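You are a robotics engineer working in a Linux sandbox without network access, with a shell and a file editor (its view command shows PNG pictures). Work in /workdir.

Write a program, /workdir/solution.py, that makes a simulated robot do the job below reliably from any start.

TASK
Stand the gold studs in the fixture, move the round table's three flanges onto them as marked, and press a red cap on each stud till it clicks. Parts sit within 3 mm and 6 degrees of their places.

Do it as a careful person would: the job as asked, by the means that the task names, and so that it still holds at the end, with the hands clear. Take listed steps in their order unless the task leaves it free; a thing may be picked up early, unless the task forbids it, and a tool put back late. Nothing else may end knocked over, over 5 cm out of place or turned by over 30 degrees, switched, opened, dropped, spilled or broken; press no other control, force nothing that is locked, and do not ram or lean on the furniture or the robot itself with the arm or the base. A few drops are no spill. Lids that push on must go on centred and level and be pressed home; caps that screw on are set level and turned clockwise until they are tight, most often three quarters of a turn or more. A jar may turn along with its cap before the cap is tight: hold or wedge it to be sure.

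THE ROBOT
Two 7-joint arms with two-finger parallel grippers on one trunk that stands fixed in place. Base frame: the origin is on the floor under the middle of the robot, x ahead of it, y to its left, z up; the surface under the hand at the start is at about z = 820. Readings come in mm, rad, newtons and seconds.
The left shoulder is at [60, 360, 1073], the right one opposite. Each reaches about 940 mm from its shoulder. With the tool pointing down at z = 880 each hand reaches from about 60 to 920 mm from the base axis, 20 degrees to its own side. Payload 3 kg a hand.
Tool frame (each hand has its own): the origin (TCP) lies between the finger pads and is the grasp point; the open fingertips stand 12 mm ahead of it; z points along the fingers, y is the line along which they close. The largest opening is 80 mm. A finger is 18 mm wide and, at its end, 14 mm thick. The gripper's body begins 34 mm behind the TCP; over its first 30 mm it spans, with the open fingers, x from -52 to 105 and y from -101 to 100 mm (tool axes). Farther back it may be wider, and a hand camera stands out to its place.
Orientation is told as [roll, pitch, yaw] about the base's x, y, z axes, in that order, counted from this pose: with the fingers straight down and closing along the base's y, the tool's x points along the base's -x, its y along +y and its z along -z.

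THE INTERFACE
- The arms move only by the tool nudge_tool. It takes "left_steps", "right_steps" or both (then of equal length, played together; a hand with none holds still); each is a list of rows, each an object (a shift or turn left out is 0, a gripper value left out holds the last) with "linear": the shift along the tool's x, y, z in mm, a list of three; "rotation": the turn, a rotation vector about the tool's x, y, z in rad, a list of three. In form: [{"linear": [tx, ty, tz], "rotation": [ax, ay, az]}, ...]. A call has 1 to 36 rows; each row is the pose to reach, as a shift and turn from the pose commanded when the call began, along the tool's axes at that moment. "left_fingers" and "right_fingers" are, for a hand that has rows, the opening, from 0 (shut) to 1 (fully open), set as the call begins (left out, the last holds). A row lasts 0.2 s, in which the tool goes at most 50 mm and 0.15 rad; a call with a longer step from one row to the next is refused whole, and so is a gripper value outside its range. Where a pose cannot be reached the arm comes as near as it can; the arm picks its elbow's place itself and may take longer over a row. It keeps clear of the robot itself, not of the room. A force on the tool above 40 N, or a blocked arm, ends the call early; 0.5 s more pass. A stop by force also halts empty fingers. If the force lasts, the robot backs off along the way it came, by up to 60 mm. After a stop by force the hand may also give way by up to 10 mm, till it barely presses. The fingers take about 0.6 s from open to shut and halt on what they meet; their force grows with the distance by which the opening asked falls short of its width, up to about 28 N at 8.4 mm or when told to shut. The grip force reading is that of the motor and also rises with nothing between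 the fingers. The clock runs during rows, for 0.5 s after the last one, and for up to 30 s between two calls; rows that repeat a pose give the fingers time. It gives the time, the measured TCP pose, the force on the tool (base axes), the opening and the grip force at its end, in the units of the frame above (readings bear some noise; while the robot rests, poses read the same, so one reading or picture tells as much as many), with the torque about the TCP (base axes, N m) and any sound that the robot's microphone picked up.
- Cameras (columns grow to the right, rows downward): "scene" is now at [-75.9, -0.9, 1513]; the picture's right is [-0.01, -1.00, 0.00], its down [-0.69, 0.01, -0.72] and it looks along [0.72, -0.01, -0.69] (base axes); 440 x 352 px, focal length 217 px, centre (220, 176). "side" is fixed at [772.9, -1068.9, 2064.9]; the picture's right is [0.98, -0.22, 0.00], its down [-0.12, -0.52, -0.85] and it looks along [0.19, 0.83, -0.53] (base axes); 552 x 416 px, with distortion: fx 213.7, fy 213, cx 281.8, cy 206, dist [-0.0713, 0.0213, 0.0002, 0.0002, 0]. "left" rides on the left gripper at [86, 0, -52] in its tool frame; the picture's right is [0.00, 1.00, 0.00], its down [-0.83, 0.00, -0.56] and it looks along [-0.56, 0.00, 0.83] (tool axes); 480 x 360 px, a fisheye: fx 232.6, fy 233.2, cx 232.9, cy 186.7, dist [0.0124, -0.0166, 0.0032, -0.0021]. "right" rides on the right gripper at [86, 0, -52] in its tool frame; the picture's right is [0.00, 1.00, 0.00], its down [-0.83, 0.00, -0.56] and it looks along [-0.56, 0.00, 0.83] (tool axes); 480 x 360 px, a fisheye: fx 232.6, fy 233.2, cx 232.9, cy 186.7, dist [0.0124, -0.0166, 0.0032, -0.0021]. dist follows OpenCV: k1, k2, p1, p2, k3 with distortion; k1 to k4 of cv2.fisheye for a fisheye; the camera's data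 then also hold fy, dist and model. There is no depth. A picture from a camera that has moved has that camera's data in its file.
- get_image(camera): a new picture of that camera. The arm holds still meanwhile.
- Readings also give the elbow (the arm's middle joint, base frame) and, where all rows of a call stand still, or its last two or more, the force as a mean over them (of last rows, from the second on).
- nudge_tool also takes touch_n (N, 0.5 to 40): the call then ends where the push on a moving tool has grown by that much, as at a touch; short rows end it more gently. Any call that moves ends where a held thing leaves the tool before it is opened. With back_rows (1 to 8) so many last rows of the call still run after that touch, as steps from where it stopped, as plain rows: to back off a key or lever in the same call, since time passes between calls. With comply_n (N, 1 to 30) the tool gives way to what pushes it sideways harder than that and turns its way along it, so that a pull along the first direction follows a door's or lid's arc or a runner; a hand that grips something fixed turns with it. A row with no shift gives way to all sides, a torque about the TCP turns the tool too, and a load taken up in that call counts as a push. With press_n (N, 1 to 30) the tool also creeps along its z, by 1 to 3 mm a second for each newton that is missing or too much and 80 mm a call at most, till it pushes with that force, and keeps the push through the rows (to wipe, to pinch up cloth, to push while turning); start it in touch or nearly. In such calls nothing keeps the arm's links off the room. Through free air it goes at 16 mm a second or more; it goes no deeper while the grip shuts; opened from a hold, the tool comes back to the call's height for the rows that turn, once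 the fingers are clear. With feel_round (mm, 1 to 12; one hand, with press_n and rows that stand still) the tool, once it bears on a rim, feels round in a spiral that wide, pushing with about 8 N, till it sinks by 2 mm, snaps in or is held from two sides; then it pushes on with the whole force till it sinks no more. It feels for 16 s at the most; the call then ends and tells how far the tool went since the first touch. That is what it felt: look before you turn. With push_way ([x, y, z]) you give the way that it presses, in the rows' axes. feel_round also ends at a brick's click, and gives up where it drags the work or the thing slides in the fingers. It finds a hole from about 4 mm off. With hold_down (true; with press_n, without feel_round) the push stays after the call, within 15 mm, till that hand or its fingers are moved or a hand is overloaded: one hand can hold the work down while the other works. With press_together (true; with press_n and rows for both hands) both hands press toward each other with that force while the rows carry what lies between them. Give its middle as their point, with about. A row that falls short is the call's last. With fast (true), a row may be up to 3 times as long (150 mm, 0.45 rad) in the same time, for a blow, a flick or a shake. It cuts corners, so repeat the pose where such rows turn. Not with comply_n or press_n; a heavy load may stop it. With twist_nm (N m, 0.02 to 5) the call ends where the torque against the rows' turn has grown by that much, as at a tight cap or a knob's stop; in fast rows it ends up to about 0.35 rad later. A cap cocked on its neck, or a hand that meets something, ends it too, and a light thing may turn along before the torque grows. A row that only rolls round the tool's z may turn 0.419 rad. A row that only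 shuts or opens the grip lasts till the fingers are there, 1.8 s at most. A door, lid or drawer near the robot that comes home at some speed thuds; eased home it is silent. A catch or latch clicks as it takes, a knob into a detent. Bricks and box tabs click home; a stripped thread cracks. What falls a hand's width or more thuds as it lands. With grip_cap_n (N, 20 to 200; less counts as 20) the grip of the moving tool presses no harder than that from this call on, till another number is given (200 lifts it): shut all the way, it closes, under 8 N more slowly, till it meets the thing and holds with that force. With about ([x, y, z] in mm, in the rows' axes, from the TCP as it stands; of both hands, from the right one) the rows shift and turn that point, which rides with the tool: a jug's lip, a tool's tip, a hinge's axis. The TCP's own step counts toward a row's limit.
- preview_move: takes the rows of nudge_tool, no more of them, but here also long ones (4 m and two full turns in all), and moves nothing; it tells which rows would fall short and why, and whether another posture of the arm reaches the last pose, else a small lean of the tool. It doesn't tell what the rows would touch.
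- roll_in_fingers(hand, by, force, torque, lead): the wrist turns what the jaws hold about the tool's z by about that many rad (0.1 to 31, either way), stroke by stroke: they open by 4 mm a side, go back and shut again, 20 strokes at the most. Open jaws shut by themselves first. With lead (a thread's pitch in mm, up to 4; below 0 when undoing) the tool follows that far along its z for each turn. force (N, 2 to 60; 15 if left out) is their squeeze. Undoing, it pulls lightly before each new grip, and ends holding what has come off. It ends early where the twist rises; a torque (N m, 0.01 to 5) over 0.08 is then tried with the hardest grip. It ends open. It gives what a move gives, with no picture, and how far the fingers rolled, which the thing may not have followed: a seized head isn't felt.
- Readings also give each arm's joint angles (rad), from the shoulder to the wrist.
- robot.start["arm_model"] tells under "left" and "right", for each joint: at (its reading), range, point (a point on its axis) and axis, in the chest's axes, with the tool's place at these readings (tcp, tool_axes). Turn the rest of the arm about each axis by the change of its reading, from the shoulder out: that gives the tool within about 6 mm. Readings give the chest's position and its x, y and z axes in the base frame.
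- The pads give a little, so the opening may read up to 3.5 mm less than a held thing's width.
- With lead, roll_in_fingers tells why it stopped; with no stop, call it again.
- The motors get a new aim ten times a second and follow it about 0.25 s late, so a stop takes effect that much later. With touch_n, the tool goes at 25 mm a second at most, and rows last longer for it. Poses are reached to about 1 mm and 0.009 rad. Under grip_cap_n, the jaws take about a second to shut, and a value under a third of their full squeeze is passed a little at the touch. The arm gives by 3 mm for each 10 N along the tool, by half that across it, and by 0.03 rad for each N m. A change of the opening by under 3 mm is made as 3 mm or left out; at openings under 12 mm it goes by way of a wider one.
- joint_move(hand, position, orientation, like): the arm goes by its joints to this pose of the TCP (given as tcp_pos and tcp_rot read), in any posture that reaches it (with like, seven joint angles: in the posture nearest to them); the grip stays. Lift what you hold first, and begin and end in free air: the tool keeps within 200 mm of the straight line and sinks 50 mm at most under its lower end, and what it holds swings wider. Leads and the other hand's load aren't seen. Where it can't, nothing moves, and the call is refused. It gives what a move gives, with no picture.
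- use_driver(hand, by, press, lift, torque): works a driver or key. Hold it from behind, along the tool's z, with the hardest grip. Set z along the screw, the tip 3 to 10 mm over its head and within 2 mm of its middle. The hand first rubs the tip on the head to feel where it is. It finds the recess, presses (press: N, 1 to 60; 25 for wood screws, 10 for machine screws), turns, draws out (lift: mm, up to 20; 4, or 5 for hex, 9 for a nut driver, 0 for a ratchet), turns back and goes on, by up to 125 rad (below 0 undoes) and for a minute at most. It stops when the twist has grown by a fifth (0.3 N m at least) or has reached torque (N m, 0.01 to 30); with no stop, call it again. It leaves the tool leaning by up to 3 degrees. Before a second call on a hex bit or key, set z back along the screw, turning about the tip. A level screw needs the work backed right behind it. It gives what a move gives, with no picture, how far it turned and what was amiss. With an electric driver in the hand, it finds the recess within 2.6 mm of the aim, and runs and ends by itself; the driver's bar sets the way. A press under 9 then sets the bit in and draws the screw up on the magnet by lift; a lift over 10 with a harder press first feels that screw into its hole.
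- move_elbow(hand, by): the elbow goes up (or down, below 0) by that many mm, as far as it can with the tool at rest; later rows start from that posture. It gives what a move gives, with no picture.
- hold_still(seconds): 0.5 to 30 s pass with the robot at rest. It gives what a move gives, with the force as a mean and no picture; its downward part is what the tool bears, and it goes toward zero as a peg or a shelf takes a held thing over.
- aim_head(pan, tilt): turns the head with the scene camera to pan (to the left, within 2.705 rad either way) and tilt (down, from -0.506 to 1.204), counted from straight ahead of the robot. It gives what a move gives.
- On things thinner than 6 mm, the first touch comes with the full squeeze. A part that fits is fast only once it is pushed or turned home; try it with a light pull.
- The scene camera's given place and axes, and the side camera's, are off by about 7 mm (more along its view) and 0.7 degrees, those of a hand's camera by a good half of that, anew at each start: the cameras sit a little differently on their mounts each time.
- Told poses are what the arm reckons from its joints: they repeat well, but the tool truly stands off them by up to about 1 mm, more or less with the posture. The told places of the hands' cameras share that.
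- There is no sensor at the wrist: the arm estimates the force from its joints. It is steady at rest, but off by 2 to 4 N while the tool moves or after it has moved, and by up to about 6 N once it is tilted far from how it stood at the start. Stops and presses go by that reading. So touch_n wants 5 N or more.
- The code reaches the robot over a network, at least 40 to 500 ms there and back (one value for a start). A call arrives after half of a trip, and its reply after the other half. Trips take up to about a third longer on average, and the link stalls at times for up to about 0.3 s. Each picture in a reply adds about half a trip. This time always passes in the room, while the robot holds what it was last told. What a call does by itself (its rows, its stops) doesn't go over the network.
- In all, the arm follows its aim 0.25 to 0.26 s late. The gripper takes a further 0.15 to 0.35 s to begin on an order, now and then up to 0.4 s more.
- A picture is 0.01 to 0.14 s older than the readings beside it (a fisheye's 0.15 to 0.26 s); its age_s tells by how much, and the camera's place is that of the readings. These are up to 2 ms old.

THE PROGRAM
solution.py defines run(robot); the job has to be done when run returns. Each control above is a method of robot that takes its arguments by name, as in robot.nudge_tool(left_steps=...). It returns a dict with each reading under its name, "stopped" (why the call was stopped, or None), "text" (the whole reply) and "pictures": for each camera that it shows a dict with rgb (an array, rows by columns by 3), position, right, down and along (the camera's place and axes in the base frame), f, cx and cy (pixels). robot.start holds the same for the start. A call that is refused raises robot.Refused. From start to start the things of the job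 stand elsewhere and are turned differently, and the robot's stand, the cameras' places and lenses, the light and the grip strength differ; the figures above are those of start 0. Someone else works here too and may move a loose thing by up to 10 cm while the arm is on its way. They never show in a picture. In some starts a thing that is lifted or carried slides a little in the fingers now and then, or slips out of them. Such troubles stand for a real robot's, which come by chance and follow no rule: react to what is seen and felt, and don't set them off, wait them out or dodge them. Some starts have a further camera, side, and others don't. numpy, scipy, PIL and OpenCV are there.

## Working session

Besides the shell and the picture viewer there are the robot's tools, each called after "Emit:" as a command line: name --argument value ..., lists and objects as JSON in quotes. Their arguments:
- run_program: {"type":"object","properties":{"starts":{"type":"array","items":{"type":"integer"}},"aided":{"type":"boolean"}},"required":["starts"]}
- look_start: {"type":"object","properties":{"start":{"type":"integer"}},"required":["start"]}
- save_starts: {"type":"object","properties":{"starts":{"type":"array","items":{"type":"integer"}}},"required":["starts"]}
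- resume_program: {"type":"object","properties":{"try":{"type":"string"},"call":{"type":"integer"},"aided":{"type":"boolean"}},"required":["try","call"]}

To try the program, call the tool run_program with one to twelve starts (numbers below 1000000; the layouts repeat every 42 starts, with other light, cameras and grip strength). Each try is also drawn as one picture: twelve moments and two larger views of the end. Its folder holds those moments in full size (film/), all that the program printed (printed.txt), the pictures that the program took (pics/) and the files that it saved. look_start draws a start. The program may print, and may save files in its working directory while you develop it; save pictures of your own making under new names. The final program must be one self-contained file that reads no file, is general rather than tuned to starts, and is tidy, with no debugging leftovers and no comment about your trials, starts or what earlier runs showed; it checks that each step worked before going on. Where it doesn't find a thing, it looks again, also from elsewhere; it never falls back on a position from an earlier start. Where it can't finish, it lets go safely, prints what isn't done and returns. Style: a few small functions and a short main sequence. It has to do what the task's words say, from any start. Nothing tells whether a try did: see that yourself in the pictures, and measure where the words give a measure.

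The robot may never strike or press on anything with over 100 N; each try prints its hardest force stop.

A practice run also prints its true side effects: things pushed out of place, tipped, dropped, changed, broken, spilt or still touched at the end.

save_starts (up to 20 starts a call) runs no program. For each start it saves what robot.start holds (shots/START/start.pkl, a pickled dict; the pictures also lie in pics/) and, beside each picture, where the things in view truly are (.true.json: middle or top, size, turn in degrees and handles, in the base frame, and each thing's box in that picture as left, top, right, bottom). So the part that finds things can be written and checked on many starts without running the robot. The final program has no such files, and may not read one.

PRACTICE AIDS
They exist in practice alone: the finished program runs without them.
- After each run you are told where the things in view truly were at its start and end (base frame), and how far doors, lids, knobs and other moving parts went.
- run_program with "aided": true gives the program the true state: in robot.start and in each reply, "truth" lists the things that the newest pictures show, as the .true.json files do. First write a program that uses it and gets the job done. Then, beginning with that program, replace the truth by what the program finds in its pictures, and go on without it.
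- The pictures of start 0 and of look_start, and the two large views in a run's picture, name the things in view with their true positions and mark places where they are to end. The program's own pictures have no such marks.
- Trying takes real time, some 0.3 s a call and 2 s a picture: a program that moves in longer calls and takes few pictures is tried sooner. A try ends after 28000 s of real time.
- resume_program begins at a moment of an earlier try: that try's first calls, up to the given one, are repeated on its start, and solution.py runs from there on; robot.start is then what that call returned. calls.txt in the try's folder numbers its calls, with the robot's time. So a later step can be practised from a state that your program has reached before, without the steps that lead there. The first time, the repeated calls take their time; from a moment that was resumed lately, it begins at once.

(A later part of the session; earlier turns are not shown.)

View /workdir/v/end0.png

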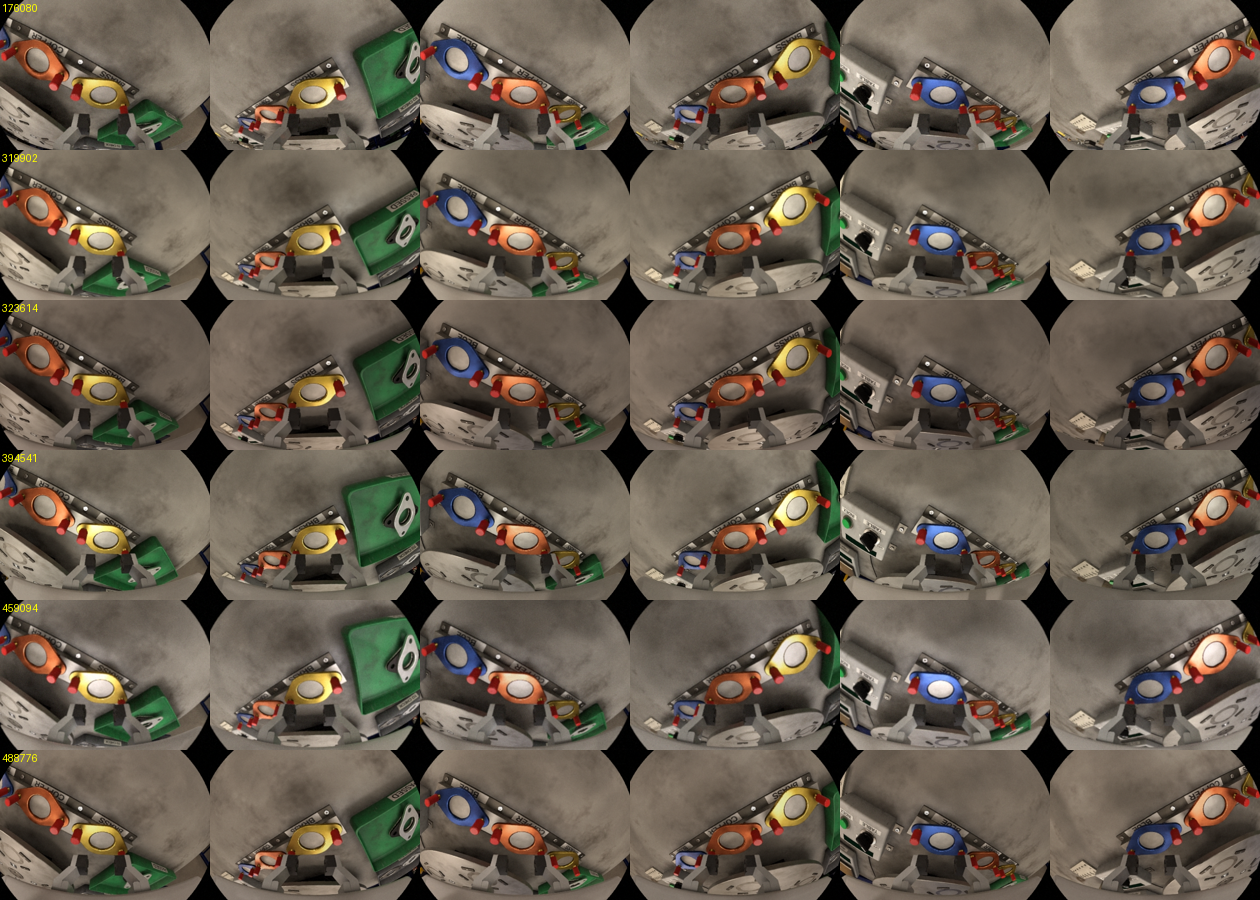

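View /workdir/v/end1.png

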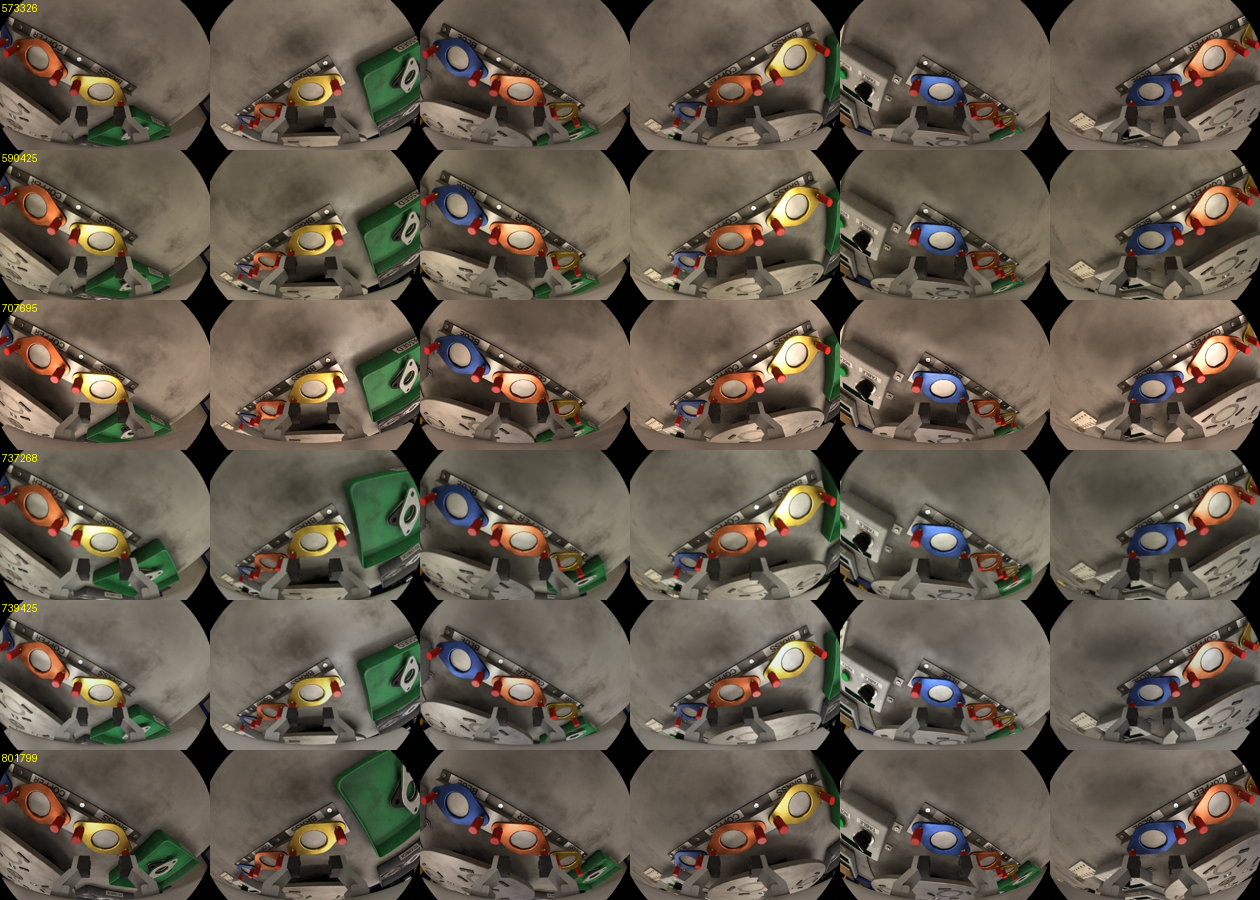

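View /workdir/v/endz.png

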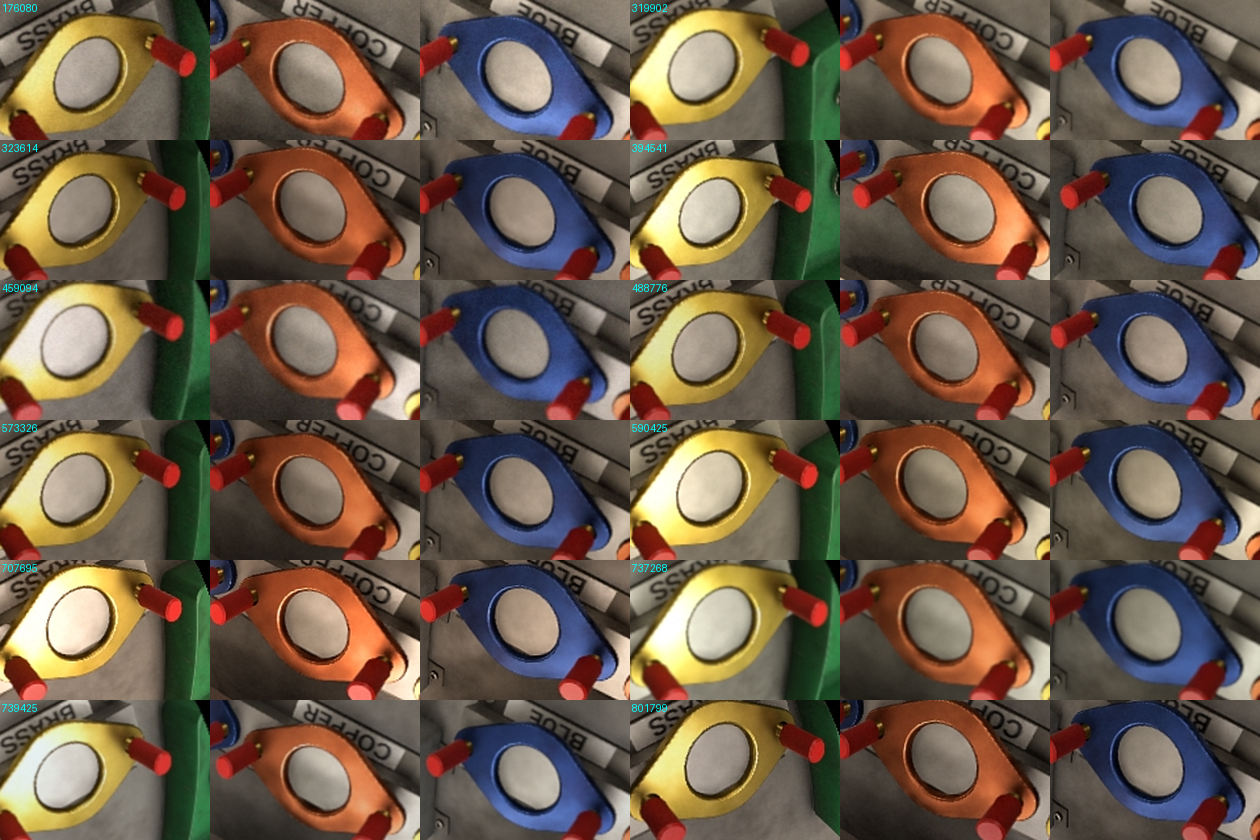

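```bash
cd /workdir && ls -la solution.py && ls -d */044* 2>/dev/null | head -14; for f in $(find . -path '*044*' -name 'solution.py' | head -3); do cmp $f solution.py && echo "same: $f"; done; diff -rq src src_044 -x __pycache__ && echo "src unchanged"; grep -nE "truth|open\(|pickle|np\.load|imread|imwrite|TODO|debug" solution.py | head; grep -nE "^(import|from) " solution.py; tail -50 solution.py
```

```text
-rw-r--r-- 1 agent agent 94540 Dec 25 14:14 solution.py
runs/044_start176080
runs/044_start319902
runs/044_start323614
runs/044_start394541
runs/044_start459094
runs/044_start488776
runs/044_start573326
runs/044_start590425
runs/044_start707695
runs/044_start737268
runs/044_start739425
runs/044_start801799
same: ./runs/044_start590425/solution.py
same: ./runs/044_start739425/solution.py
same: ./runs/044_start319902/solution.py
src unchanged
6:from contextlib import ExitStack, contextmanager, suppress
7:from itertools import chain, islice, permutations, product
9:import cv2
10:import numpy as np
11:from numpy.linalg import norm
12:from scipy.spatial.transform import Rotation
            if not advance(cell):
                return
            cell.setbacks = 0
        except (Trouble, cell.robot.Refused) as trouble:
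            print("Setback:", trouble)
            cell.setbacks += 1
            if cell.setbacks > 12:
                return


def attempt(step, cell, *arguments):
    with suppress(Trouble, cell.robot.Refused):
        step(cell, *arguments)


def lower(cell, arm):
    with arm.visit(pose_at([*arm.pose[:2], BENCH], *arm.pose[3:])):
        release(cell, arm)


def empty_hands(cell):
    """What the hands still hold goes to the free bench, or else onto whatever is below them."""
    for step, arm in product((set_aside, lower), cell.arms):
        if arm.held:
            attempt(step, cell, arm)


def withdraw(cell):
    """Leaves things safe and tidy, whether the job is done or not."""
    empty_hands(cell)
    for _ in range(3):
        if rake_is_out(cell) and cell.rake in cell.parts:
            attempt(return_rake, cell)
            empty_hands(cell)
    for arm in cell.arms:
        attempt(Cell.park, cell, arm)


def report(cell):
    missing = {kind: count - sum(in_place(cell, part) for part in cell.all(kind)) for kind, count in NEEDED.items()}
    undone = [f"{count} {kind}{' flange' * (kind in FLANGES)} not in place" for kind, count in missing.items() if count]
    undone += ["the spare flange is not back in its place"] * int(rake_is_out(cell))
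    print("Not done: " + ", ".join(undone) if undone else "Done.")


def run(robot):
    cell = Cell(robot)
    work(cell)
    withdraw(cell)
    report(cell)
```

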